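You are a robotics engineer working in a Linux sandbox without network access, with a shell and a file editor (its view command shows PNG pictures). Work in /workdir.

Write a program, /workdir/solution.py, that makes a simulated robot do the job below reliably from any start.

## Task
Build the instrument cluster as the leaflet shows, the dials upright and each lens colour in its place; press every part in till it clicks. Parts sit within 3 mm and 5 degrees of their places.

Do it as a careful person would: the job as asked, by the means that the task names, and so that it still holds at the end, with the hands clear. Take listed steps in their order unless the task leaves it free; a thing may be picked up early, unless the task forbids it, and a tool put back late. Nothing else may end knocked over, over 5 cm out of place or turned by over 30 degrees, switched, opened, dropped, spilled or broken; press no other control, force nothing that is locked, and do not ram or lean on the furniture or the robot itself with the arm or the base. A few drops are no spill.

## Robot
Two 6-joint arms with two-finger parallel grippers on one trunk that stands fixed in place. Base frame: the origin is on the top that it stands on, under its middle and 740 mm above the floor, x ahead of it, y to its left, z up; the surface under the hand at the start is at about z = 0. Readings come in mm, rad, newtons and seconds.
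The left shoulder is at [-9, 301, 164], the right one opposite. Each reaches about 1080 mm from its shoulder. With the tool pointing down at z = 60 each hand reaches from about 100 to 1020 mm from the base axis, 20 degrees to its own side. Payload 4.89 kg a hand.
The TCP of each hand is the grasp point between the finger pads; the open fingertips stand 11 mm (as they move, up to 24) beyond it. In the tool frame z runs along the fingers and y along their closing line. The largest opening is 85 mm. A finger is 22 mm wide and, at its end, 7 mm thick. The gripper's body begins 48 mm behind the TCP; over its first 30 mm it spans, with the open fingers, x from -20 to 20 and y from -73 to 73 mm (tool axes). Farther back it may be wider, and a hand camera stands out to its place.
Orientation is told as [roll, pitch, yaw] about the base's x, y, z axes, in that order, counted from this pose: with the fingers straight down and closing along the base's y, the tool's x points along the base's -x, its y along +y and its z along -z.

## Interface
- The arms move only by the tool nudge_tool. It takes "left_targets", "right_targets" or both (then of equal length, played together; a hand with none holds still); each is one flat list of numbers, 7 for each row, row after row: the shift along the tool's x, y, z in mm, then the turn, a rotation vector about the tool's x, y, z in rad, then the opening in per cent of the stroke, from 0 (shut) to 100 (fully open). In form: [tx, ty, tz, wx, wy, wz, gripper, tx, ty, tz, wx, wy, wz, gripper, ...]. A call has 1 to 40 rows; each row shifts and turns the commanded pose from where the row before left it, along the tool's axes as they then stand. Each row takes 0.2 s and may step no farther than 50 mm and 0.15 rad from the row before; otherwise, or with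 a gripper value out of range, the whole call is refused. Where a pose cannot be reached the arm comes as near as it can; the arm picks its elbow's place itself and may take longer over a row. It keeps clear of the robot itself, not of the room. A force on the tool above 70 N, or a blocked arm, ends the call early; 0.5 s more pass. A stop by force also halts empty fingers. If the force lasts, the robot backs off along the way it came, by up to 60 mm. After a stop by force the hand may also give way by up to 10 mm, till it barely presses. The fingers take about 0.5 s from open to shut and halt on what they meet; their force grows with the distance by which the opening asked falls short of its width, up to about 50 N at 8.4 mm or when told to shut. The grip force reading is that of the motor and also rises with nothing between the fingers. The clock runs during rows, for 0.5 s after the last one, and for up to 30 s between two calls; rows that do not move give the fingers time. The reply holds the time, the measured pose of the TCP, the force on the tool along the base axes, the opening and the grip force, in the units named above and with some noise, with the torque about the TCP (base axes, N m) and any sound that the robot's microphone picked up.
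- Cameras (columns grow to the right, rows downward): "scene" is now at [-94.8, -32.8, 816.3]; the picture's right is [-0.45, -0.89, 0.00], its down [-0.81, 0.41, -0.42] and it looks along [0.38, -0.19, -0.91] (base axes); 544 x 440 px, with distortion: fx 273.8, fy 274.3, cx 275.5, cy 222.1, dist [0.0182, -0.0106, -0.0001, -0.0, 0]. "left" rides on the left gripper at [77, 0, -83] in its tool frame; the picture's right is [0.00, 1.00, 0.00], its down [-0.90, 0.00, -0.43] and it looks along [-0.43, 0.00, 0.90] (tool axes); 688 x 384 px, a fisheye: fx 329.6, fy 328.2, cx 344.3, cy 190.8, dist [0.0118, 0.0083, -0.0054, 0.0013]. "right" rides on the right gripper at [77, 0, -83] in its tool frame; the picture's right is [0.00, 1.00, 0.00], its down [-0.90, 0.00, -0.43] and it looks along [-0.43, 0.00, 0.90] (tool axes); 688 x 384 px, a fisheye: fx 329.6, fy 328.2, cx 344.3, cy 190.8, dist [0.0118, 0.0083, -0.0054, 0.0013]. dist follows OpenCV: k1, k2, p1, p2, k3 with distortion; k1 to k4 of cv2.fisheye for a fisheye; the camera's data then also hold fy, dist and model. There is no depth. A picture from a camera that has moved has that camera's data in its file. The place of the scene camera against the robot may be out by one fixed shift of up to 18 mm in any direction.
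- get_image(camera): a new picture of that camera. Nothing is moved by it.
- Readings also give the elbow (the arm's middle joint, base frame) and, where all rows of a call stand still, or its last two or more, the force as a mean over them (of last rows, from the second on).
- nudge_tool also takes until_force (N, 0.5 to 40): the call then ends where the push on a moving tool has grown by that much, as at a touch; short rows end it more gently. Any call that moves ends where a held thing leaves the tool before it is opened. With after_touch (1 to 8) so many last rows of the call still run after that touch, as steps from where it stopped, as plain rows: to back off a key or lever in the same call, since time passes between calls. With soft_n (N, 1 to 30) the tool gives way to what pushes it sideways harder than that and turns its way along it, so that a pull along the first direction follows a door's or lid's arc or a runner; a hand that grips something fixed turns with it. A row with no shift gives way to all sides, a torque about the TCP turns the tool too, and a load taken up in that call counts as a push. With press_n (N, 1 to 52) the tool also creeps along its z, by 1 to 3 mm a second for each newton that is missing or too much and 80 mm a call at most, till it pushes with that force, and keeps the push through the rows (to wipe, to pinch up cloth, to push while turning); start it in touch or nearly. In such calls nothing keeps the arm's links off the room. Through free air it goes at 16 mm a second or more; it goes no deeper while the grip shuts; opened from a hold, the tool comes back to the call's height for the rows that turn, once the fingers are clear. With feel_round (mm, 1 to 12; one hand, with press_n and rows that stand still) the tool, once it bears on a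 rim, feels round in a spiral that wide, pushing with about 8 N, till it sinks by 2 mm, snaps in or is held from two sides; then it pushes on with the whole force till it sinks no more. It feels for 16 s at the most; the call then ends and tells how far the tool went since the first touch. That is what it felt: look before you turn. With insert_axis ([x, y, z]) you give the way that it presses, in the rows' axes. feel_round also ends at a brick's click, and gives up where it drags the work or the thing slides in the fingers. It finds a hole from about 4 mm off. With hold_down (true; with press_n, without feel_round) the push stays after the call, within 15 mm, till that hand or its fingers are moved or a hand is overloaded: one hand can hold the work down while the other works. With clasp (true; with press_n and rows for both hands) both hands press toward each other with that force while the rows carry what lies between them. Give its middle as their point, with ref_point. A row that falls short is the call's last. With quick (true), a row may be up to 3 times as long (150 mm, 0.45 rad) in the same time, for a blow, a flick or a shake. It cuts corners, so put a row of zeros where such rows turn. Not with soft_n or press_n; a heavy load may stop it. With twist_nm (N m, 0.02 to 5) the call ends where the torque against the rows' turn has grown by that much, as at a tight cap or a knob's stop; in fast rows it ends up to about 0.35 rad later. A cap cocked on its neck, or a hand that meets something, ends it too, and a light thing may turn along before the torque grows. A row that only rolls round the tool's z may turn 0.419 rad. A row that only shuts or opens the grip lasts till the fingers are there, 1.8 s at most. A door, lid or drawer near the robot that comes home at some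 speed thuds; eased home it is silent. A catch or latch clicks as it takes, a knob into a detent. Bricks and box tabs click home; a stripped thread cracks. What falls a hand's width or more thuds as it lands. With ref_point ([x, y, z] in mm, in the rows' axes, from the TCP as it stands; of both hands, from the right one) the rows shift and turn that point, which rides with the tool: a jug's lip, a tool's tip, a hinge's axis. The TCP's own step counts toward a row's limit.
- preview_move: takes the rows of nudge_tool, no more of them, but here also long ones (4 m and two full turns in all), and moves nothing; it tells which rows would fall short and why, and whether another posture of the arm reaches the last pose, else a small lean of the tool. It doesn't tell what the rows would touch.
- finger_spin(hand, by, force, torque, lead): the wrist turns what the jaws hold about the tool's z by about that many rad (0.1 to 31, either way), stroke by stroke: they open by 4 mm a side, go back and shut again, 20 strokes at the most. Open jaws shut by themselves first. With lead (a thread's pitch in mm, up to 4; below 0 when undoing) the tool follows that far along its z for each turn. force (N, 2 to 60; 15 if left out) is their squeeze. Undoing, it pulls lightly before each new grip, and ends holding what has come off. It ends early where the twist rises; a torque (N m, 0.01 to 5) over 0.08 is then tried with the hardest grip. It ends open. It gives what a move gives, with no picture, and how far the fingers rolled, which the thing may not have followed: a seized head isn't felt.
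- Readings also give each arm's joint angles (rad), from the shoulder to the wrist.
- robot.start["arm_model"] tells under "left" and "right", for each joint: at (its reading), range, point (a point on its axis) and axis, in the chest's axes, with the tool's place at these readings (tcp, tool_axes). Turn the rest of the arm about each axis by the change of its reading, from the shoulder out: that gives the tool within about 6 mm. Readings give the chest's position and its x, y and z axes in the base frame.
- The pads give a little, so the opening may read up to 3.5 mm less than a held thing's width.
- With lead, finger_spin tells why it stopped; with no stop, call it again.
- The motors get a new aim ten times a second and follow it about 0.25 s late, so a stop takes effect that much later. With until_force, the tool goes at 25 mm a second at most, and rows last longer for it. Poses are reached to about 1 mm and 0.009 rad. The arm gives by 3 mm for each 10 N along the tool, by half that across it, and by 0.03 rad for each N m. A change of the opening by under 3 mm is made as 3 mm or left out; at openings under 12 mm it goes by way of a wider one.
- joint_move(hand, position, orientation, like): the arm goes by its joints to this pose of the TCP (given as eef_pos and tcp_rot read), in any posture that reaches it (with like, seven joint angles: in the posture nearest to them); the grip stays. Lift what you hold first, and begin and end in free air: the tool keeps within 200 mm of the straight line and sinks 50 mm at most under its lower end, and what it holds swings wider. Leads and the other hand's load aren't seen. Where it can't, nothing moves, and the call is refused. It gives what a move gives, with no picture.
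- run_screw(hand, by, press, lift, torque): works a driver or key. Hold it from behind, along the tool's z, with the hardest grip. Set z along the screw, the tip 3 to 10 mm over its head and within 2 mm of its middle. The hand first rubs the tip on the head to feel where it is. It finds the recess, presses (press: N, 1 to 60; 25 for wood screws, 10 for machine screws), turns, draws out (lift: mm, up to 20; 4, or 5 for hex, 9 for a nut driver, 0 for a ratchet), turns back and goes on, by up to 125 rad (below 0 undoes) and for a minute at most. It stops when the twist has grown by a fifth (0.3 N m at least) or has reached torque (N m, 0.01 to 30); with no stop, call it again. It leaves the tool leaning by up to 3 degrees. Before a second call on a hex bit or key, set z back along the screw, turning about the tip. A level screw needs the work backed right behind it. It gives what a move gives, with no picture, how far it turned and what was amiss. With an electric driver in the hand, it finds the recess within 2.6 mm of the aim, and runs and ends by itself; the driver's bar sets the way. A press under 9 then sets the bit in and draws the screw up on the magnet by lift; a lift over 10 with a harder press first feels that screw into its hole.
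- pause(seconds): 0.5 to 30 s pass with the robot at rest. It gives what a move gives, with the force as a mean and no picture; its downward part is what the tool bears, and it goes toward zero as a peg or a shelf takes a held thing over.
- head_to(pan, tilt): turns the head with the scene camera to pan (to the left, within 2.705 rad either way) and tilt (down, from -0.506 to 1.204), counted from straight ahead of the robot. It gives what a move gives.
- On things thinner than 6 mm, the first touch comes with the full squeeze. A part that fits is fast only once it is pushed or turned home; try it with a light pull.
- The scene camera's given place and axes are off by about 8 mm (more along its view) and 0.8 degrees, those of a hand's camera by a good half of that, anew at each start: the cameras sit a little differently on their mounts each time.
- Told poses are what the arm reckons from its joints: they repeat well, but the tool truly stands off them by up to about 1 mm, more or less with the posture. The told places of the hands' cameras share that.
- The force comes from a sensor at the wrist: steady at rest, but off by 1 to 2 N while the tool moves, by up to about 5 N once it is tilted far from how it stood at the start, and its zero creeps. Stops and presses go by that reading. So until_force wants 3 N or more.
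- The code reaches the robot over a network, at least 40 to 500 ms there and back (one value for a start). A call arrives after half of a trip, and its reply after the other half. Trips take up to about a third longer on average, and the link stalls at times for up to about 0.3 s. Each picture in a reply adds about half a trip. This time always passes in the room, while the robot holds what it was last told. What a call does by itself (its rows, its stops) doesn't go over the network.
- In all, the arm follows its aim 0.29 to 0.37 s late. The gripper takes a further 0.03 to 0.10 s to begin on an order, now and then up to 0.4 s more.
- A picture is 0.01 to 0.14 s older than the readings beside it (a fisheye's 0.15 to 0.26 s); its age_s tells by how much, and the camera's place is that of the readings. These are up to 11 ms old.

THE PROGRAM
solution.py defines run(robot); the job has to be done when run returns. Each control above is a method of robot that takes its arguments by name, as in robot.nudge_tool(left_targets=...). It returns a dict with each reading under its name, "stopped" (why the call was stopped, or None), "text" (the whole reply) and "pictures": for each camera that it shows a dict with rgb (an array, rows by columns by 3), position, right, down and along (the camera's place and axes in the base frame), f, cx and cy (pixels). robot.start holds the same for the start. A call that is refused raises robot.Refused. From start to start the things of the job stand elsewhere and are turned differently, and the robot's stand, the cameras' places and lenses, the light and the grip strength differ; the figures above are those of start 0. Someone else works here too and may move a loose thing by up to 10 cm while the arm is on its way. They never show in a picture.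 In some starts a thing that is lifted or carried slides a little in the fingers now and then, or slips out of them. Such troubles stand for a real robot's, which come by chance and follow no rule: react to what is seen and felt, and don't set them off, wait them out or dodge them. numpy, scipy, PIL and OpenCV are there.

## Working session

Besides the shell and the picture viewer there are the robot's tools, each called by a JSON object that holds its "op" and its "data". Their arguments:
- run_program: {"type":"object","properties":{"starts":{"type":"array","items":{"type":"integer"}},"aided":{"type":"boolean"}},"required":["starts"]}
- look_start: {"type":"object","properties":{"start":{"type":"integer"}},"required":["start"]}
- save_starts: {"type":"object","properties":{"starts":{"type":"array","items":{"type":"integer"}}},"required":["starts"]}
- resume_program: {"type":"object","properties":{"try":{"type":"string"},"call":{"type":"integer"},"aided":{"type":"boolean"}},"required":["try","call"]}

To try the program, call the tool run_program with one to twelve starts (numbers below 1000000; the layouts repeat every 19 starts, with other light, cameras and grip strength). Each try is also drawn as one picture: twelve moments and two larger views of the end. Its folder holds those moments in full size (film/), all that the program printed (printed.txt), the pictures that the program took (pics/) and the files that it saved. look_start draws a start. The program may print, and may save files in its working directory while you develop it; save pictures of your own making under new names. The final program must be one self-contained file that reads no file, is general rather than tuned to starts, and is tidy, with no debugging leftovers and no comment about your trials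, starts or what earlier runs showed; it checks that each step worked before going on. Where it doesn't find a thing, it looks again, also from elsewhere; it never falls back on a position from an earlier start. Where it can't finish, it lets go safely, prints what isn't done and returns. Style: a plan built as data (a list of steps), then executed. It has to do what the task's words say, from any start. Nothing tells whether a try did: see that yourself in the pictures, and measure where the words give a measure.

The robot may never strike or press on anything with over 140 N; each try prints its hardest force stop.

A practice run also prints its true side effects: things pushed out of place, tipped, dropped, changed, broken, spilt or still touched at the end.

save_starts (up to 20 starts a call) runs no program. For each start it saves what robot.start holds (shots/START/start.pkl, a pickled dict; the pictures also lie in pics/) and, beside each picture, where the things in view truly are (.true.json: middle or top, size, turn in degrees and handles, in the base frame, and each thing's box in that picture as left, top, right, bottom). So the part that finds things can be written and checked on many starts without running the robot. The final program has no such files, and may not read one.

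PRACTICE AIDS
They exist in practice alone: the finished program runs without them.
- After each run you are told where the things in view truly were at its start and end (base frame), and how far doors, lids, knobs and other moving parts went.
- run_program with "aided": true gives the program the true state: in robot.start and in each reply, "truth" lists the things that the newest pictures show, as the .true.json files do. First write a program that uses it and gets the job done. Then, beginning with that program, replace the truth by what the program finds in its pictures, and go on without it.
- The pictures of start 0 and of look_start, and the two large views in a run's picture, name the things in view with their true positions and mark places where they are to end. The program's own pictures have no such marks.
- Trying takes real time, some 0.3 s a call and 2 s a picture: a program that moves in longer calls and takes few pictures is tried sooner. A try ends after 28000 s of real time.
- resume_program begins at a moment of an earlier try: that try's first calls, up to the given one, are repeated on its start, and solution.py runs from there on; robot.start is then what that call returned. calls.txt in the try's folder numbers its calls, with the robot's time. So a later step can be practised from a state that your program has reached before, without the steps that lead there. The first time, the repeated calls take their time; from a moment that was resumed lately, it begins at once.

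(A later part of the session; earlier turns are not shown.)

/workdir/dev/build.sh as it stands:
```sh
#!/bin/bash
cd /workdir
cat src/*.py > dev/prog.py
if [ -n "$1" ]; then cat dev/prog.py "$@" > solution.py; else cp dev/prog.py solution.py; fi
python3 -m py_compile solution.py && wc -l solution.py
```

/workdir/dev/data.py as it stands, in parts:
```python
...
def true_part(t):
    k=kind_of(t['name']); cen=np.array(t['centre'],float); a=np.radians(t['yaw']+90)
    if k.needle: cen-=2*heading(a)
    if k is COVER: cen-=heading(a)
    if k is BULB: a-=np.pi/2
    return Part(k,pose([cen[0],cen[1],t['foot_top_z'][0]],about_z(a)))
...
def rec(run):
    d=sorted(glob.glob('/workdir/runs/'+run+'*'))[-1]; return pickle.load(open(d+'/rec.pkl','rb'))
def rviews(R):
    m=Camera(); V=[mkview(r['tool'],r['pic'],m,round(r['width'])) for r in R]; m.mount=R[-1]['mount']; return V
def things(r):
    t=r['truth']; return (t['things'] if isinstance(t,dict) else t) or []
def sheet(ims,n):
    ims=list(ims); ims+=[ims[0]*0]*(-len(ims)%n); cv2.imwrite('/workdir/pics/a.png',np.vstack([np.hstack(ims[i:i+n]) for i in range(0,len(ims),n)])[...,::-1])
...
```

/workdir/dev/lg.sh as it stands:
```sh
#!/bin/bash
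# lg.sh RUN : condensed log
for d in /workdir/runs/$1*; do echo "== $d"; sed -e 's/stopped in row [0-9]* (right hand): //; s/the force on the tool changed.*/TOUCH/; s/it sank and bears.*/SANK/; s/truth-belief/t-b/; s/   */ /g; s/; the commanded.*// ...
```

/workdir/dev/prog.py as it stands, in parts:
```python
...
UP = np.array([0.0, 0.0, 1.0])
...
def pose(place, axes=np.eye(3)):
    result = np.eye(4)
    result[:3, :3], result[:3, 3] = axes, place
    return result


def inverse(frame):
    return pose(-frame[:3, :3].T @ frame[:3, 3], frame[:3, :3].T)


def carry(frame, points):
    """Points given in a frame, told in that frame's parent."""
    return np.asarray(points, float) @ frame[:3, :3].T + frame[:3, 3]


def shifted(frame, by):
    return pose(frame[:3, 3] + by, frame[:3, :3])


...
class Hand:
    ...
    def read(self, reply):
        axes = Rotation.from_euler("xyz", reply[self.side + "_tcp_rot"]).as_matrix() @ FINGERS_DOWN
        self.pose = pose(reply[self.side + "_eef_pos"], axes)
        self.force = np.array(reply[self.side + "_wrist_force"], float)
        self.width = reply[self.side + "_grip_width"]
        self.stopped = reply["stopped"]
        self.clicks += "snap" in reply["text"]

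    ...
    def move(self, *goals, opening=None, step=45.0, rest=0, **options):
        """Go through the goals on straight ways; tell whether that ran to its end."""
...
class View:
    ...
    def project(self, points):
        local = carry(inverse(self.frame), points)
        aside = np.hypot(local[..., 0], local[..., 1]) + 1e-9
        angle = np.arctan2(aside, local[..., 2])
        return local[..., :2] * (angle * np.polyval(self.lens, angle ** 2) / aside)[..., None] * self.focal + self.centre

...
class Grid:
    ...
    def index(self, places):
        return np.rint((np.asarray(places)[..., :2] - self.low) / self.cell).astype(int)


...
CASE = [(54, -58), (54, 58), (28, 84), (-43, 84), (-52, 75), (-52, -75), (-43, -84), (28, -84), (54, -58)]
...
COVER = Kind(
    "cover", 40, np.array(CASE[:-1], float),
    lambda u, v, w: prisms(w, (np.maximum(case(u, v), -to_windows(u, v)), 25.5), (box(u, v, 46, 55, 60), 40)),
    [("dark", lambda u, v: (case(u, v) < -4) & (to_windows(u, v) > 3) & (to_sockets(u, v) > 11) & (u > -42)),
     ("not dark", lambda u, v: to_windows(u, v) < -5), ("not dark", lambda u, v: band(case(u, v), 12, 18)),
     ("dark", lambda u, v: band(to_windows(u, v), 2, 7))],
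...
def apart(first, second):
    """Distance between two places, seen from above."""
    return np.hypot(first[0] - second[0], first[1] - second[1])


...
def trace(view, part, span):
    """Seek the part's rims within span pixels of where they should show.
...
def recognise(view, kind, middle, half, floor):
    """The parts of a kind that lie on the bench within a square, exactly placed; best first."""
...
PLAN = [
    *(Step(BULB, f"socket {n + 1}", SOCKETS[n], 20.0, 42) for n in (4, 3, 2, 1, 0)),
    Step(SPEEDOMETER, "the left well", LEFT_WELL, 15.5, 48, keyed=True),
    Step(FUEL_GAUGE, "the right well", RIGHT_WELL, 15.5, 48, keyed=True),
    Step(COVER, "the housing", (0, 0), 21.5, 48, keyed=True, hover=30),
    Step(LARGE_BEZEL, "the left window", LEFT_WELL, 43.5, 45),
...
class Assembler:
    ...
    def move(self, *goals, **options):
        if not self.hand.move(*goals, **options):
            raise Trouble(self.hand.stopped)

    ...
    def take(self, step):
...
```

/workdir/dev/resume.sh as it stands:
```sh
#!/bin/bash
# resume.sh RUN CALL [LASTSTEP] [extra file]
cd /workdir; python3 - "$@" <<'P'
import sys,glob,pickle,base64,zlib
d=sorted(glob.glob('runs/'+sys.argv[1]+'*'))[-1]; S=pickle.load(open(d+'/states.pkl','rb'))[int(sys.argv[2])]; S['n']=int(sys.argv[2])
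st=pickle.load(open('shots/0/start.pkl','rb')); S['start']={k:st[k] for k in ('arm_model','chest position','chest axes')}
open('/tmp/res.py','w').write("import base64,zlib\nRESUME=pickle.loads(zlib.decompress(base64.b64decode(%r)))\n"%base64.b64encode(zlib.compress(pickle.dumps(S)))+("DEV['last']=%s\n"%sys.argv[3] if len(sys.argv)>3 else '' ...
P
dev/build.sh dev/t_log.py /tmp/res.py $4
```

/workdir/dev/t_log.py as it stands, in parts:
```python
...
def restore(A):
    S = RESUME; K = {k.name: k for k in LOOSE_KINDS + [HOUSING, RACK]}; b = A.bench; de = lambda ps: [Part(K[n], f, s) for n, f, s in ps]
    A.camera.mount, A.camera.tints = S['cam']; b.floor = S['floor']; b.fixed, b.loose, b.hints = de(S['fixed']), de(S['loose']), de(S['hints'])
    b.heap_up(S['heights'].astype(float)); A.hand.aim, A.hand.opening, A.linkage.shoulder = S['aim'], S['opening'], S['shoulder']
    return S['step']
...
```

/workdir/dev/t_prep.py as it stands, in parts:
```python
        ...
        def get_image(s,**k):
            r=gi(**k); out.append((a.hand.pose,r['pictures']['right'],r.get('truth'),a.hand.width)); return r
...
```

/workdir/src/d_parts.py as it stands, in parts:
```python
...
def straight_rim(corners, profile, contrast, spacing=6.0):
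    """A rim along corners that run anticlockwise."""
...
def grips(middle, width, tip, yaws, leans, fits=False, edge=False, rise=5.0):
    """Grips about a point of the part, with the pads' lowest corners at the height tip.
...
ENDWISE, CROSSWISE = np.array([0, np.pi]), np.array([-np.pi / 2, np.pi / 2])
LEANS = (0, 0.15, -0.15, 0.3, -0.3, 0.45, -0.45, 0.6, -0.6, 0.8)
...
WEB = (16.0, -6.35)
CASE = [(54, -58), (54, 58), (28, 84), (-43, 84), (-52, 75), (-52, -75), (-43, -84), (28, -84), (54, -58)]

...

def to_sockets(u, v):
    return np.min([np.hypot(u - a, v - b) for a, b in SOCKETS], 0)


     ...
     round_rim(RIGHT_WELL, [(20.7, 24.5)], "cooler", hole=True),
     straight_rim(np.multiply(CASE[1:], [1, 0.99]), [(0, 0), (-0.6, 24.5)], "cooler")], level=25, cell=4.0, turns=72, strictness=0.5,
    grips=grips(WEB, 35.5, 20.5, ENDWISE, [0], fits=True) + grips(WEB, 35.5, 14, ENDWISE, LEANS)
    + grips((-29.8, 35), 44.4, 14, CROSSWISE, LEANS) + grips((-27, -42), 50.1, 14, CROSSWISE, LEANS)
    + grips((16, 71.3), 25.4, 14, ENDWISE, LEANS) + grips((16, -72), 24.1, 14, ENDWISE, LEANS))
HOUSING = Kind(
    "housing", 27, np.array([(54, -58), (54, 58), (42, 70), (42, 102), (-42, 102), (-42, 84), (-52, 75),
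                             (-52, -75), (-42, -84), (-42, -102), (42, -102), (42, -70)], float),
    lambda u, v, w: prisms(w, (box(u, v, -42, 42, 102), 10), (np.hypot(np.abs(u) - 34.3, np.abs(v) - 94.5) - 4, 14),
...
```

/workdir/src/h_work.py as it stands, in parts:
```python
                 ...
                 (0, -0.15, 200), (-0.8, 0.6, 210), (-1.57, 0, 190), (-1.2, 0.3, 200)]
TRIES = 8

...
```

View /workdir/pics/a.png

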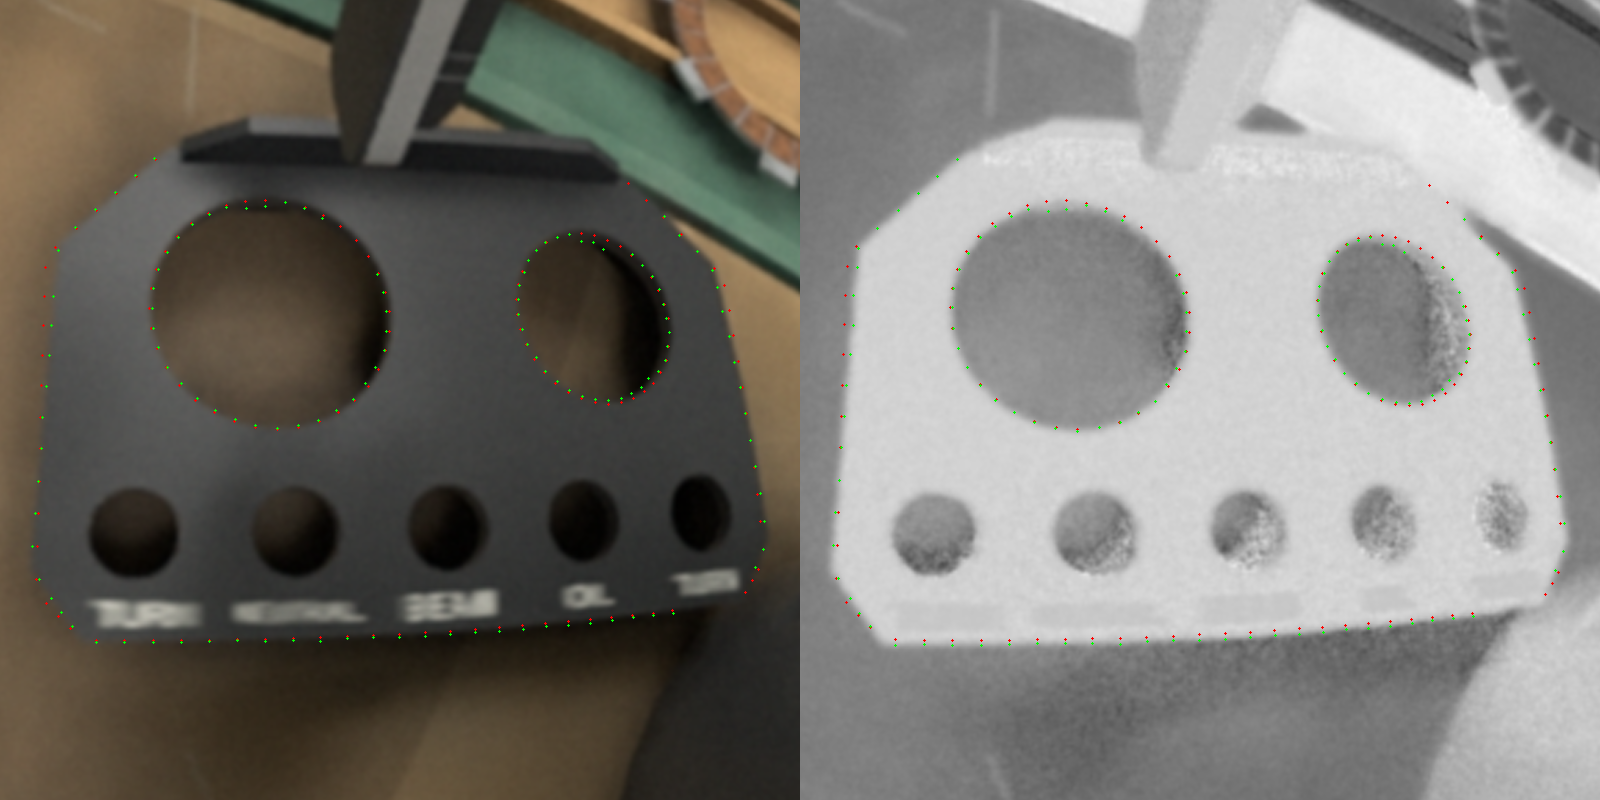

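```bash
cd /workdir/dev; python3 -c "
from data import *
R=rec('022_start60'); V=rviews(R); P=[]
for r,v in list(zip(R,V))[-8:]:
    t=[x for x in things(r) if 'cover' in x['name']][0]; p=recognise(v,COVER,true_part(t).place,30,0.5)[0]
    pts,px,nn,_=trace(v,p,8)
    for a,b in zip(pts,px):
        if a[2]<20: continue
        s=least_squares(lambda x:v.project(carry(p.frame,[*x,24.7]))-b,a[:2]); P.append([*a[:2],*s.x])
P=np.array(P)
for a,b in zip(CASE[1:],CASE[2:]):
    a,b=np.multiply(a,[1,.99]),np.multiply(b,[1,.99]); d=(b-a)/np.linalg.norm(b-a); n=np.array([d[1],-d[0]]); m=(np.abs((P[:,:2]-a)@n)<1)&((P[:,:2]-a)@d>0)&((P[:,:2]-b)@d<0)
    if m.sum()>5:
        t=(P[m,2:]-a)@d; o=(P[m,2:]-a)@n; c=least_squares(lambda x:x[0]+x[1]*t-o,[0,0],loss='cauchy',f_scale=.3).x; L=np.linalg.norm(b-a); print(a,b,m.sum(),(a+n*c[0]).round(1),(b+n*(c[0]+c[1]*L)).round(1))
"
```

```text
[54.   57.42] [28.   83.16] 48 [53.6 57. ] [27.4 82.6]
[28.   83.16] [-43.    83.16] 88 [28.  80.1] [-43.   84.1]
[-43.    83.16] [-52.    74.25] 9 [-41.2  81.4] [-51.6  73.9]
[-52.   -74.25] [-43.   -83.16] 20 [-51.8 -74. ] [-41.1 -81.3]
[-43.   -83.16] [ 28.   -83.16] 80 [-43. -84.] [ 28.  -79.6]
[ 28.   -83.16] [ 54.   -57.42] 8 [ 26.6 -81.7] [ 54.3 -57.8]
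```

```bash
cd /workdir && python3 - <<'E'
p='src/d_parts.py'; s=open(p).read()
a=s.index("CASE = [("); b=s.index("def to_sockets")
s=s[:a]+'''CASE = [(54, -57), (54, 57), (30.5, 79.8), (-39, 83.8), (-52, 74), (-52, -74), (-39, -83.8), (30.5, -79.8), (54, -57)]
TAPER = 0.0575


def case(u, v):
    """Signed distance from the outline that housing and cover share."""
    return np.max([((u - a[0]) * (b[1] - a[1]) - (v - a[1]) * (b[0] - a[0])) / np.hypot(b[0] - a[0], b[1] - a[1])
                   for a, b in zip(CASE, CASE[1:])], 0)


'''+s[b:]
s=s.replace("straight_rim(np.multiply(CASE[1:], [1, 0.99]), [(0, 0), (-0.6, 24.5)], \"cooler\")]","straight_rim(CASE[1:], [(0, 0), (0, 24.5)], \"cooler\")]")
s=s.replace("grips((16, 71.3), 25.4, 14, ENDWISE, LEANS) + grips((16, -72), 24.1, 14, ENDWISE, LEANS))","grips((18, 69.5), 22, 14, ENDWISE - TAPER, LEANS) + grips((17.6, -70.2), 20.7, 14, ENDWISE + TAPER, LEANS))")
s=s.replace("(42, 70), (42, 102), (-42, 102), (-42, 84), (-52, 75),","(42, 69), (42, 102), (-42, 102), (-42, 82), (-52, 74),")
s=s.replace("(-52, -75), (-42, -84), (-42, -102), (42, -102), (42, -70)]","(-52, -74), (-42, -82), (-42, -102), (42, -102), (42, -69)]")
open(p,'w').write(s)
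p='src/h_work.py'; s=open(p).read()
s=s.replace("TRIES = 8","TRIES = 4")
open(p,'w').write(s)
E
dev/resume.sh 022_start60 309
```

```text
1284 solution.py
```

{"op": "resume_program", "data": {"try": "022_start60", "call": 309, "aided": true}}

```text
start 60: the program ran to its end; ended at 1085 s after 273 calls; force stops 0; side effects: none; picture: runs/023_start60/film.png
truly, at the start (base frame, mm): warning bulb middle [271.0, -221.0, 6.0], turned -144.0 degrees; warning bulb middle [182.0, -126.0, 6.0], turned 10.0 degrees; warning bulb middle [313.0, -121.0, 6.0], turned 28.0 degrees; warning bulb middle [272.0, -266.0, 6.0], turned -171.0 degrees; warning bulb middle [431.0, -140.0, 6.0], turned -6.0 degrees; speedometer middle [230.0, 47.0, 13.0], turned -71.0 degrees; fuel gauge middle [413.0, -64.0, 13.0], turned -79.0 degrees; cluster cover middle [226.0, -470.0, 20.0], turned -154.0 degrees; large bezel middle [326.0, -24.0, 7.0], turned -86.0 degrees; small bezel middle [135.0, -208.0, 7.0], turned 133.0 degrees; orange lens middle [430.0, -207.0, 8.0], turned 115.0 degrees; green lens middle [384.0, -414.0, 8.0], turned -32.0 degrees; blue lens middle [123.0, -290.0, 8.0], turned -139.0 degrees; red lens middle [450.0, -256.0, 8.0], turned 45.0 degrees; orange lens middle [470.0, -380.0, 8.0], turned 124.0 degrees; footrest nut middle [313.0, 85.0, 7.0], turned -90.0 degrees
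truly, at the end (base frame, mm): warning bulb middle [307.0, -223.0, 32.0], turned 59.0 degrees; warning bulb middle [307.0, -287.0, 32.0], turned 59.0 degrees; warning bulb middle [307.0, -255.0, 32.0], turned 59.0 degrees; warning bulb middle [307.0, -191.0, 32.0], turned -31.0 degrees; warning bulb middle [307.0, -319.0, 32.0], turned 60.0 degrees; speedometer middle [356.0, -220.0, 29.0], turned -92.0 degrees; fuel gauge middle [356.0, -297.0, 29.0], turned -90.0 degrees; cluster cover middle [339.0, -255.0, 42.0], turned -90.0 degrees; large bezel middle [354.0, -220.0, 50.0], turned -114.0 degrees; small bezel middle [354.0, -297.0, 50.0], turned 105.0 degrees; orange lens middle [307.0, -319.0, 51.0], turned 41.0 degrees; green lens middle [307.0, -223.0, 53.0], turned 3.0 degrees; blue lens middle [307.0, -255.0, 51.0], turned -153.0 degrees; red lens middle [307.0, -287.0, 51.0], turned -59.0 degrees; orange lens middle [307.0, -191.0, 51.0], turned 141.0 degrees; leaflet middle [615.0, -270.0, 133.0], turned -90.0 degrees
cover: stopped in row 15 (right hand): the held thing left the tool; the commanded pose is now the measured one
calls 582 clock 1084.7 cpu 31
```

```bash
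cd /workdir && dev/lg.sh 023_start60
```

```text
== /workdir/runs/023_start60
 309 0 STEP cover the housing
 313 609 take at [ 225.3 -468.9 0.6] az-67 lean0.15 w22 fit0 edge0 room5.0 free30 score 0.84
 321 622 gripped t-b [ 0.7 -3.1 -0.6] z [0.0, 41.0] yaw -153.0 bel -64 w 22.4
 323 626 {} [ 342.8 -288.6 98.8] F [0. 0. 0.] w 0.0 [] the held thing left the tool
 323 626 RECOVER
 324 628 SURVEY
 365 698 take at [ 240.2 -444.1 0.6] az-96 lean0.00 w22 fit0 edge0 room5.0 free30 score 0.77
 370 708 gripped t-b [-0.6 -1.9 -0.6] z [0.0, 40.0] yaw 177.0 bel -93 w 21.9
 374 718 {'until_force': 5} [ 290.7 -130.9 38.7] F [1. 0. 1.] w 21.9 [] TOUCH
 374 718 lowered at [240. -80. 0.6] az-123 lean0.00 w22 fit0 edge0 room4.6 free30 miss [-0.3 -0.4 0.4]
 375 718 lowered t-b [-0.7 -1.6 -1. ] z [0.0, 40.0] yaw 150.0 bel -120 w 21.9
 375 718 release miss [-0.3 -0.4 0.4] F [1. 0. 1.]
 378 722 released t-b [-1. -2. -0.6] z [0.0, 40.0] yaw 150.0 bel -120 w 32.8
 382 727 take at [239. -80.7 0.6] az-119 lean0.00 w35 fit1 edge0 room5.0 free21 score 0.80
 388 738 gripped t-b [-0.2 -1.2 -0.6] z [0.0, 40.0] yaw 151.0 bel -119 w 35.2
 392 750 {'until_force': 5} [ 354.1 -261. 67.2] F [1. 0. 1.] w 35.2 [] TOUCH
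 392 750 lowered at [ 337.5 -254.8 22.1] az0 lean0.00 w35 fit1 edge0 room1.6 free30 miss [0.2 0. 1.9]
 393 750 lowered t-b [ 1.3 -0.3 -1.1] z [23.0, 64.0] yaw -90.0 bel 0 w 35.2
 394 759 {'press_n': 48, 'feel_round': 4} [ 353.4 -261.2 65.5] F [-0. -0. 3.] w 35.2 ['heard: snap'] SANK
 395 760 release miss [0. 0.1 0.1] F [ 1. 0. -0.]
 398 764 released t-b [ 1.5 -0.2 -0.1] z [22.0, 62.0] yaw -90.0 bel 0 w 47.3
 398 764 STEP large bezel the left window
 402 770 take at [325.2 -24. 0.6] az45 lean0.00 w58 fit1 edge0 room5.0 free30 score 1.00
 413 786 gripped t-b [ 0.5 0.3 -0.6] z [0.0, 14.0] yaw -86.0 bel 0 w 58.0
 416 793 {'until_force': 5} [ 353.6 -219.9 75.1] F [ 1. 0. -0.] w 58.0 [] TOUCH
 416 793 lowered at [ 353.4 -219.7 44.1] az15 lean0.00 w58 fit1 edge0 room5.0 free30 miss [-0.1 -0. 3.5]
 417 793 lowered t-b [ 1.6 -0.2 -0.6] z [45.0, 64.0] yaw -115.0 bel -30 w 58.0
 418 799 {'press_n': 45, 'feel_round': 4} [ 353.5 -219.9 67.4] F [2. 0. 1.] w 57.6 ['heard: snap'] SANK
 419 800 release miss [-0.1 -0.2 -4.2] F [ 1. -0. 0.]
 422 804 released t-b [ 0.6 -0.3 -1.1] z [43.0, 57.0] yaw -114.0 bel -30 w 69.5
 422 804 STEP small bezel the right window
 426 809 take at [ 133.8 -208. 0.6] az30 lean0.15 w48 fit1 edge0 room5.0 free30 score 1.00
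 431 818 gripped t-b [ 1.1 0.3 -0.6] z [0.0, 14.0] yaw 133.0 bel 0 w 47.9
 434 824 {'until_force': 5} [ 356.9 -296.7 76.5] F [ 1. -0. -0.] w 47.9 [] TOUCH
 434 824 lowered at [ 353.6 -296.7 44.1] az0 lean0.15 w48 fit1 edge0 room5.0 free30 miss [-0.2 0. 2.7]
 435 824 lowered t-b [ 0.6 -0.3 -0.8] z [46.0, 61.0] yaw 103.0 bel -30 w 47.9
 436 832 {'press_n': 45, 'feel_round': 4} [ 357.1 -296.5 72.9] F [ 1. -0. 1.] w 47.9 ['heard: snap'] SANK
 437 833 release miss [-0.3 0.2 -0.9] F [ 2. -0. -0.]
 440 837 released t-b [ 0.4 -0.3 -1.1] z [43.0, 57.0] yaw 105.0 bel -30 w 59.7
 440 837 STEP orange lens hole 1
 444 843 take at [ 469.3 -379.6 0.6] az-15 lean0.00 w22 fit1 edge0 room5.0 free30 score 0.99
 449 851 gripped t-b [ 0.7 -0.3 -0.6] z [0.0, 16.0] yaw 124.0 bel 0 w 21.6
 452 858 {'until_force': 5} [ 306.1 -190.7 76. ] F [1. 0. 1.] w 21.6 [] TOUCH
 452 858 lowered at [ 306.4 -190.8 43.1] az0 lean0.00 w22 fit1 edge0 room3.2 free30 miss [-0. 0.1 1.9]
 453 858 lowered t-b [ 0.6 -0.3 -0. ] z [44.0, 61.0] yaw 140.0 bel 15 w 21.6
 454 866 {'press_n': 35, 'feel_round': 4} [ 305.8 -191. 74.9] F [1. 1. 2.] w 21.6 ['heard: snap'] SANK
 455 867 release miss [-0.2 0. 0.8] F [1. 1. 0.]
 458 870 released t-b [ 0.6 -0.2 -0.1] z [43.0, 60.0] yaw 140.0 bel 15 w 33.2
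 458 870 STEP green lens hole 2
 462 877 take at [ 383.3 -413.8 0.6] az-29 lean0.00 w22 fit1 edge0 room5.0 free30 score 0.90
 471 891 gripped t-b [ 0.5 -0.5 -0.6] z [0.0, 16.0] yaw -32.0 bel 0 w 21.6
 477 903 {'until_force': 5} [ 306.3 -222.5 77.5] F [ 1. 0. -0.] w 21.6 [] TOUCH
 477 903 lowered at [ 306.4 -222.8 43.1] az0 lean0.00 w22 fit1 edge0 room1.0 free30 miss [0.2 0.1 4.1]
 478 903 lowered t-b [ 0.4 -0.3 -0.2] z [47.0, 63.0] yaw -2.0 bel 30 w 21.6
 479 913 {'press_n': 35, 'feel_round': 4} [ 306. -223.4 74.1] F [2. 0. 1.] w 21.6 ['heard: snap'] SANK
 480 914 release miss [-0. 0.1 0.7] F [2. 0. 0.]
 481 916 {} [ 305.8 -223.9 75. ] F [-0. -2. 4.] w 26.0 ['heard: pop'] 
 483 917 released t-b [ 0.6 -0.2 1.9] z [44.0, 61.0] yaw 3.0 bel 30 w 26.0
 483 917 STEP blue lens hole 3
 484 917 preview: right hand would fall short: row 27, 28 (row 27: the arm would meet the robot's body; short by 11.0 mm and 0.0 rad; no clear postu
 485 917 preview: right hand would fall short: row 27, 28 (row 27: the arm would meet the robot's body; short by 11.0 mm and 0.0 rad; no clear postu
   (6 previews)
 493 928 take at [ 122.2 -290.4 0.6] az90 lean0.45 w22 fit0 edge0 room5.0 free30 score 1.00
 504 944 gripped t-b [ 0.4 0.4 -0.6] z [0.0, 16.0] yaw -139.0 bel 0 w 21.6
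 507 950 {'until_force': 5} [185.4 -90.8 30. ] F [ 2. -1. -0.] w 21.6 [] TOUCH
 507 950 lowered at [ 180. -100. 0.6] az59 lean0.45 w22 fit0 edge0 room5.0 free30 miss [ 0.3 0.3 -0.2]
 508 950 lowered t-b [ 0.7 0.7 -0.5] z [0.0, 16.0] yaw -169.0 bel -30 w 21.6
 508 950 release miss [ 0.3 0.3 -0.2] F [ 2. -1. -0.]
 511 954 released t-b [ 1. 1. -0.6] z [0.0, 16.0] yaw -169.0 bel -30 w 33.2
 519 965 take at [ 179.8 -100. 0.6] az45 lean0.00 w22 fit1 edge0 room5.0 free30 score 0.83
 524 974 gripped t-b [ 1.2 -0. -0.6] z [0.0, 16.0] yaw -169.0 bel 0 w 21.9
 532 988 {'until_force': 5} [ 306.8 -255.2 75.1] F [ 0. -0. 2.] w 21.9 [] TOUCH
 532 988 lowered at [ 306.5 -254.8 43.1] az60 lean0.00 w22 fit1 edge0 room2.6 free30 miss [ 0.3 -0.1 1.7]
 533 988 lowered t-b [ 0.2 -0.1 0.2] z [44.0, 61.0] yaw -154.0 bel 15 w 21.9
 534 995 {'press_n': 35, 'feel_round': 4} [ 306.2 -255.7 74.1] F [1. 2. 0.] w 21.9 ['heard: snap'] SANK
 535 996 release miss [ 0.1 -0.2 0.7] F [-0. 2. -2.]
 538 1000 released t-b [ 0.5 -0.2 -0.1] z [43.0, 60.0] yaw -153.0 bel 15 w 33.2
 538 1000 STEP red lens hole 4
 542 1006 take at [ 448.8 -256.1 0.6] az0 lean0.00 w22 fit1 edge0 room5.0 free30 score 1.00
 547 1015 gripped t-b [ 1.2 0.1 -0.6] z [0.0, 16.0] yaw 45.0 bel 0 w 21.6
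 552 1026 {'until_force': 5} [ 306.7 -286.9 75.9] F [1. 0. 1.] w 21.6 [] TOUCH
 552 1026 lowered at [ 306.5 -286.8 43.1] az-104 lean0.00 w22 fit1 edge0 room2.5 free30 miss [0.3 0.3 2. ]
 553 1026 lowered t-b [ 0.2 -0.5 -0.1] z [44.0, 61.0] yaw -60.0 bel -105 w 21.6
 554 1034 {'press_n': 35, 'feel_round': 4} [ 306.4 -286.9 74.7] F [1. 1. 1.] w 21.6 ['heard: snap'] SANK
 555 1036 release miss [0.4 0.4 0.8] F [1. 0. 0.]
 558 1039 released t-b [ 0.5 -0.2 -0.1] z [43.0, 60.0] yaw -59.0 bel -105 w 29.2
 558 1039 STEP orange lens hole 5
 562 1047 take at [ 428.8 -206.9 0.6] az15 lean0.00 w22 fit1 edge0 room5.0 free30 score 0.83
 567 1056 gripped t-b [ 1.1 0.1 -0.6] z [0.0, 16.0] yaw 115.0 bel 0 w 21.9
 576 1074 {'until_force': 5} [ 306.6 -318.4 77.7] F [-0. 1. -0.] w 21.9 [] TOUCH
 576 1074 lowered at [ 306.6 -318.8 43.1] az-60 lean0.00 w22 fit1 edge0 room2.5 free30 miss [-0.1 0.5 4.3]
 577 1074 lowered t-b [ 0.4 -0.7 -0.4] z [47.0, 63.0] yaw 40.0 bel -75 w 21.9
 578 1080 {'press_n': 35, 'feel_round': 4} [ 306.8 -318. 74.1] F [0. 0. 2.] w 21.9 ['heard: snap'] SANK
 579 1081 release miss [0.1 0.3 0.7] F [ 0. -0. 0.]
 582 1085 released t-b [ 0.4 -0.2 -0.1] z [43.0, 60.0] yaw 41.0 bel -75 w 33.2
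```

View /workdir/runs/023_start60/film.png

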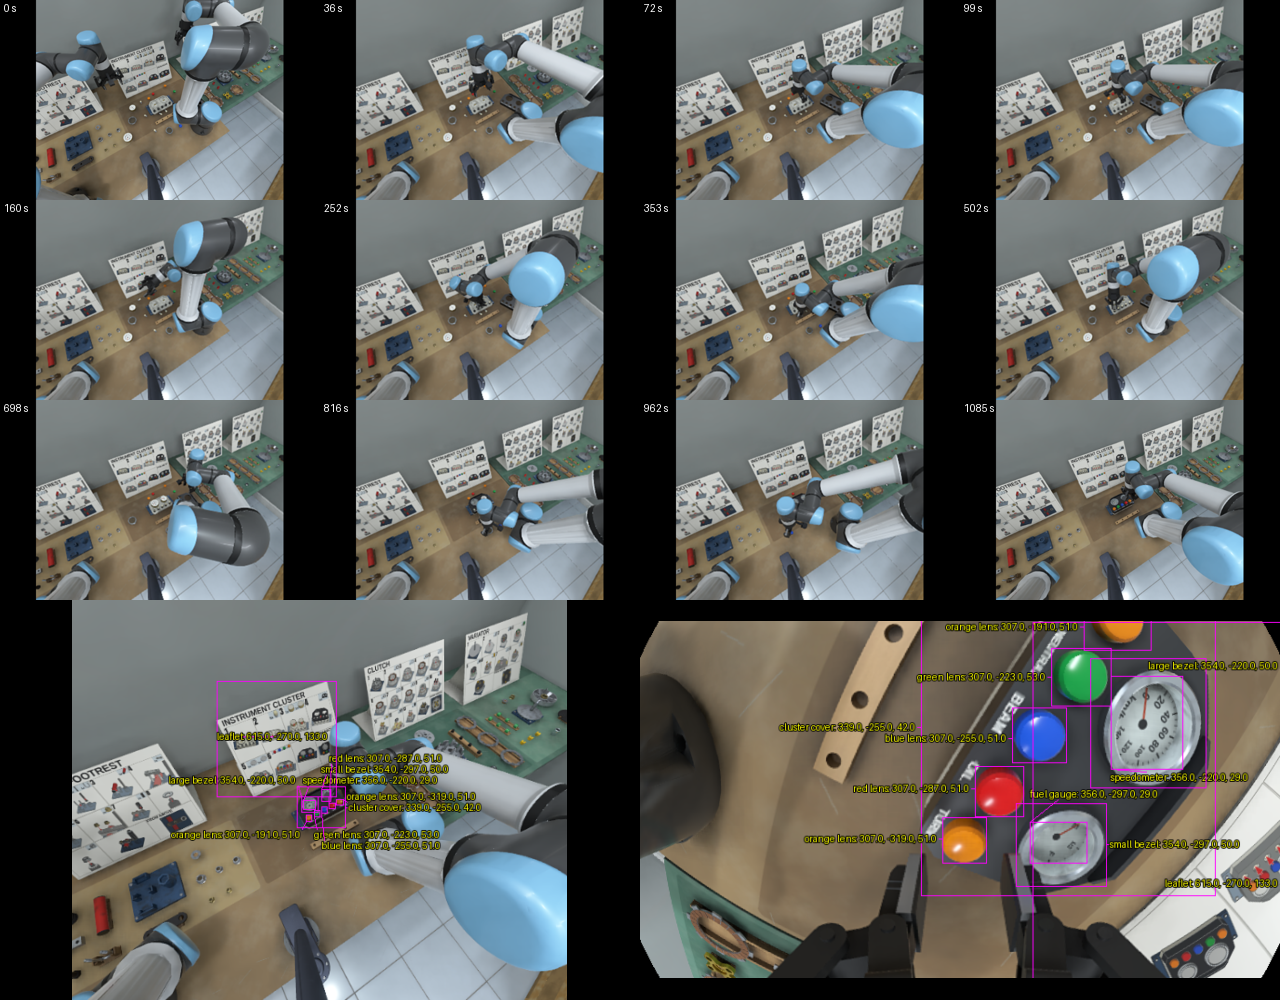

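```bash
cd /workdir
cat > /tmp/x1.py <<'E'
def main(A):
    restore(A); st=PLAN[7]; A.take(st); T=A.hand.aim
    def show(tag):
        r=A.robot.get_image(camera='right'); t=r['truth']; t=t['things'] if isinstance(t,dict) else t
        print(tag,A.hand.pose[:3,3].round(),A.hand.width,A.hand.force,[(x['centre'],x['foot_top_z'],x['yaw']) for x in t if 'cover' in x['name']],A.hand.stopped)
    for dz in (5,15,30):
        A.hand.move(shifted(T,dz*UP),step=5,rest=1); show(dz)
    for k in range(3):
        A.hand.move(shifted(T,30*UP+[0,-40,0]),shifted(T,30*UP),rest=1); show('shake')
E
dev/resume.sh 022_start60 309 99 /tmp/x1.py
```

```text
1294 solution.py
```

{"op": "resume_program", "data": {"try": "022_start60", "call": 309, "aided": true}}

```text
start 60: the program ran to its end; ended at 633 s after 22 calls; force stops 0; side effects: ic cover is still touched; picture: runs/024_start60/film.png
truly, at the start (base frame, mm): warning bulb middle [271.0, -221.0, 6.0], turned -144.0 degrees; warning bulb middle [182.0, -126.0, 6.0], turned 10.0 degrees; warning bulb middle [313.0, -121.0, 6.0], turned 28.0 degrees; warning bulb middle [272.0, -266.0, 6.0], turned -171.0 degrees; warning bulb middle [431.0, -140.0, 6.0], turned -6.0 degrees; speedometer middle [230.0, 47.0, 13.0], turned -71.0 degrees; fuel gauge middle [413.0, -64.0, 13.0], turned -79.0 degrees; cluster cover middle [226.0, -470.0, 20.0], turned -154.0 degrees; large bezel middle [326.0, -24.0, 7.0], turned -86.0 degrees; small bezel middle [135.0, -208.0, 7.0], turned 133.0 degrees; orange lens middle [430.0, -207.0, 8.0], turned 115.0 degrees; green lens middle [384.0, -414.0, 8.0], turned -32.0 degrees; blue lens middle [123.0, -290.0, 8.0], turned -139.0 degrees; red lens middle [450.0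, -256.0, 8.0], turned 45.0 degrees; orange lens middle [470.0, -380.0, 8.0], turned 124.0 degrees; footrest nut middle [313.0, 85.0, 7.0], turned -90.0 degrees
truly, at the end (base frame, mm): warning bulb middle [307.0, -223.0, 32.0], turned 59.0 degrees; warning bulb middle [307.0, -287.0, 32.0], turned 59.0 degrees; warning bulb middle [307.0, -255.0, 32.0], turned 59.0 degrees; warning bulb middle [307.0, -191.0, 32.0], turned -31.0 degrees; warning bulb middle [307.0, -319.0, 32.0], turned 60.0 degrees; speedometer middle [356.0, -220.0, 29.0], turned -92.0 degrees; fuel gauge middle [356.0, -297.0, 29.0], turned -90.0 degrees; cluster cover middle [227.0, -477.0, 45.0], turned -151.0 degrees; large bezel middle [326.0, -24.0, 7.0], turned -86.0 degrees; small bezel middle [135.0, -208.0, 7.0], turned 133.0 degrees; orange lens middle [430.0, -207.0, 8.0], turned 115.0 degrees; green lens middle [384.0, -414.0, 8.0], turned -32.0 degrees; blue lens middle [123.0, -290.0, 8.0], turned -139.0 degrees; red lens middle [450.0, -256.0, 8.0], turned 45.0 degrees; orange lens middle [470.0, -380.0, 8.0], turned 124.0 degrees; friction plate middle [275.0, -635.0, 12.0], turned -90.0 degrees
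5 [ 297. -457.   45.] 21.9 [ 0.6  0.  -0.7] [([226.0, -471.0, 24.0], [4.0, 45.0], -153.0)] None
15 [ 297. -457.   54.] 22.4 [-1.8  0.6 -5.3] [([226.0, -470.0, 31.0], [8.0, 54.0], -153.0)] None
30 [ 297. -456.   68.] 22.8 [-1.6 -0.5 -6.6] [([227.0, -471.0, 39.0], [7.0, 72.0], -153.0)] None
shake [ 297. -459.   71.] 22.8 [ 0.6 -6.9 -1.8] [([228.0, -477.0, 43.0], [12.0, 74.0], -151.0)] None
shake [ 297. -459.   71.] 22.8 [-1.6 -9.7 -1.8] [([227.0, -477.0, 44.0], [13.0, 74.0], -151.0)] None
shake [ 297. -460.   71.] 22.8 [ -2.1 -11.4  -2.1] [([227.0, -477.0, 45.0], [15.0, 74.0], -151.0)] None
calls 331 clock 632.6 cpu 2
```

```bash
cd /workdir/dev && python3 -c "
from data import *
R=rec('024'); sheet([np.ascontiguousarray(r['pic']['rgb'][::-1,::-1]) for r in R[1:7]],2)
print([t for t in things(R[3]) if apart(t['centre'],(226,-470))<200])
"
```

```text
[{'name': 'warning bulb', 'centre': [307.0, -319.0, 32.0], 'size': [12.0, 12.0, 24.0], 'yaw': 60.0, 'tilt': 0, 'foot_top_z': [20.0, 44.0]}, {'name': 'cluster cover', 'centre': [226.0, -470.0, 31.0], 'size': [168.0, 106.0, 40.0], 'yaw': -153.0, 'tilt': 2, 'foot_top_z': [8.0, 54.0]}, {'name': 'green lens', 'centre': [384.0, -414.0, 8.0], 'size': [22.0, 22.0, 16.0], 'yaw': -32.0, 'tilt': 0, 'foot_top_z': [0.0, 16.0]}, {'name': 'friction plate', 'centre': [275.0, -635.0, 12.0], 'size': [103.0, 103.0, 3.0], 'yaw': -90.0, 'tilt': 0, 'foot_top_z': [10.0, 13.0]}]
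```

View /workdir/pics/a.png

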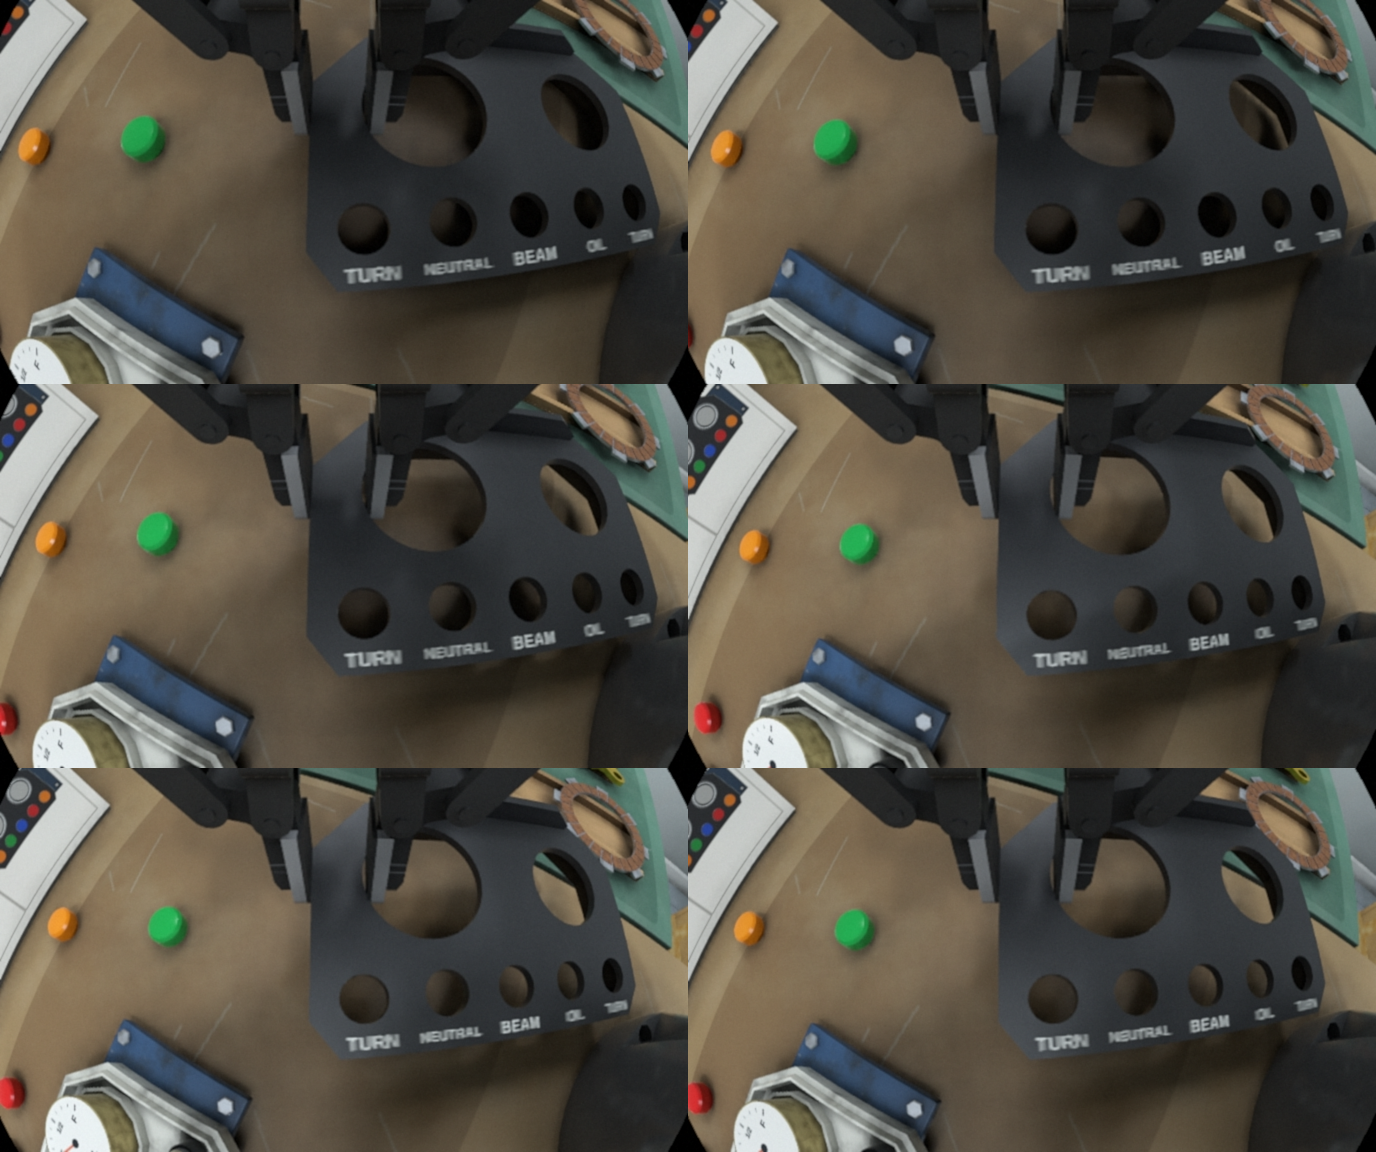

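```bash
cd /workdir && cat > /tmp/x1.py <<'E'
def main(A):
    restore(A); st=PLAN[7]; A.take(st); T=A.hand.aim; axis=np.array([60,-420,0.]); out=np.array([0.89,-0.45,0])
    A.hand.move(shifted(T,2*UP),step=5); A.hand.move(shifted(T,2*UP+30*out),step=10)
    for side in (0,1):
      if side:
        T=shifted(T,[10,60,0]); out=np.array([1.,0,0]); A.hand.move(shifted(T,80*UP+40*out))
      for dz in ((2,8,15,30,50,75),(75,40,15,4))[side]:
        A.hand.move(shifted(T,dz*UP+30*out),rest=1); A.hand.move(shifted(T,dz*UP-30*out),step=2,until_force=3)
        F=A.hand.pose@inverse(A.grip.hold); c=carry(F,np.linspace(np.c_[CASE[:-1],[0]*8],np.c_[CASE[1:],[0]*8],20).reshape(-1,3)); k=np.argmin(np.linalg.norm((c-axis)[:,:2],axis=1))
        print(dz,(c[k]-axis).round(1),round(apart(c[k],axis),1),A.hand.force,(A.hand.stopped or '')[30:70])
        A.hand.move(shifted(T,dz*UP+30*out),step=10)
E
dev/resume.sh 022_start60 309 99 /tmp/x1.py
```

```text
1296 solution.py
```

{"op": "resume_program", "data": {"try": "022_start60", "call": 309, "aided": true}}

```text
start 60: the program ran to its end; ended at 695 s after 44 calls; force stops 0; side effects: ic cover is still touched; picture: runs/025_start60/film.png
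truly, at the start (base frame, mm): warning bulb middle [271.0, -221.0, 6.0], turned -144.0 degrees; warning bulb middle [182.0, -126.0, 6.0], turned 10.0 degrees; warning bulb middle [313.0, -121.0, 6.0], turned 28.0 degrees; warning bulb middle [272.0, -266.0, 6.0], turned -171.0 degrees; warning bulb middle [431.0, -140.0, 6.0], turned -6.0 degrees; speedometer middle [230.0, 47.0, 13.0], turned -71.0 degrees; fuel gauge middle [413.0, -64.0, 13.0], turned -79.0 degrees; cluster cover middle [226.0, -470.0, 20.0], turned -154.0 degrees; large bezel middle [326.0, -24.0, 7.0], turned -86.0 degrees; small bezel middle [135.0, -208.0, 7.0], turned 133.0 degrees; orange lens middle [430.0, -207.0, 8.0], turned 115.0 degrees; green lens middle [384.0, -414.0, 8.0], turned -32.0 degrees; blue lens middle [123.0, -290.0, 8.0], turned -139.0 degrees; red lens middle [450.0, -256.0, 8.0], turned 45.0 degrees; orange lens middle [470.0, -380.0, 8.0], turned 124.0 degrees; footrest nut middle [313.0, 85.0, 7.0], turned -90.0 degrees
truly, at the end (base frame, mm): warning bulb middle [307.0, -223.0, 32.0], turned 59.0 degrees; warning bulb middle [307.0, -287.0, 32.0], turned 59.0 degrees; warning bulb middle [307.0, -255.0, 32.0], turned 59.0 degrees; warning bulb middle [307.0, -191.0, 32.0], turned -31.0 degrees; warning bulb middle [307.0, -319.0, 32.0], turned 60.0 degrees; speedometer middle [356.0, -220.0, 29.0], turned -92.0 degrees; fuel gauge middle [356.0, -297.0, 29.0], turned -90.0 degrees; cluster cover middle [267.0, -413.0, 34.0], turned -153.0 degrees; large bezel middle [326.0, -24.0, 7.0], turned -86.0 degrees; small bezel middle [135.0, -208.0, 7.0], turned 133.0 degrees; orange lens middle [430.0, -207.0, 8.0], turned 115.0 degrees; green lens middle [384.0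, -414.0, 8.0], turned -32.0 degrees; blue lens middle [123.0, -290.0, 8.0], turned -139.0 degrees; red lens middle [450.0, -256.0, 8.0], turned 45.0 degrees; orange lens middle [470.0, -380.0, 8.0], turned 124.0 degrees; friction plate middle [275.0, -635.0, 12.0], turned -90.0 degrees
2 [ 66.3 -30.5   3.6] 73.0 [ 1.3 -0.6 -0.6] : the force on the tool changed by as mu
8 [ 82.1 -39.6   9.9] 91.1 [ 0.7  0.  -0.6] : the force on the tool changed by as mu
15 [ 83.3 -38.6  17.3] 91.8 [ 0.6 -0.8 -0.9] : the force on the tool changed by as mu
30 [ 84.1 -38.   32.9] 92.3 [ 0.6 -0.5 -0.8] : the force on the tool changed by as mu
50 [ 82.8 -38.8  51.3] 91.4 [ 0.5 -0.5 -1.2] : the force on the tool changed by as mu
75 [ 71.8 -31.6  77.4] 78.4 [ 1.8 -0.2 -0.9] : the force on the tool changed by as mu
75 [67.5  9.7 77.1] 68.2 [ 1.3  0.  -0.4] : the force on the tool changed by as mu
40 [97.2  9.2 42.8] 97.6 [ 1.9  0.3 -0.8] : the force on the tool changed by as mu
15 [96.6  9.5 17. ] 97.1 [ 2.1  0.  -0.8] : the force on the tool changed by as mu
4 [112.9   7.7   9.5] 113.2 [-0.5 -1.4  2.7]  the force on the tool changed by as muc
calls 353 clock 695.0 cpu 2
```

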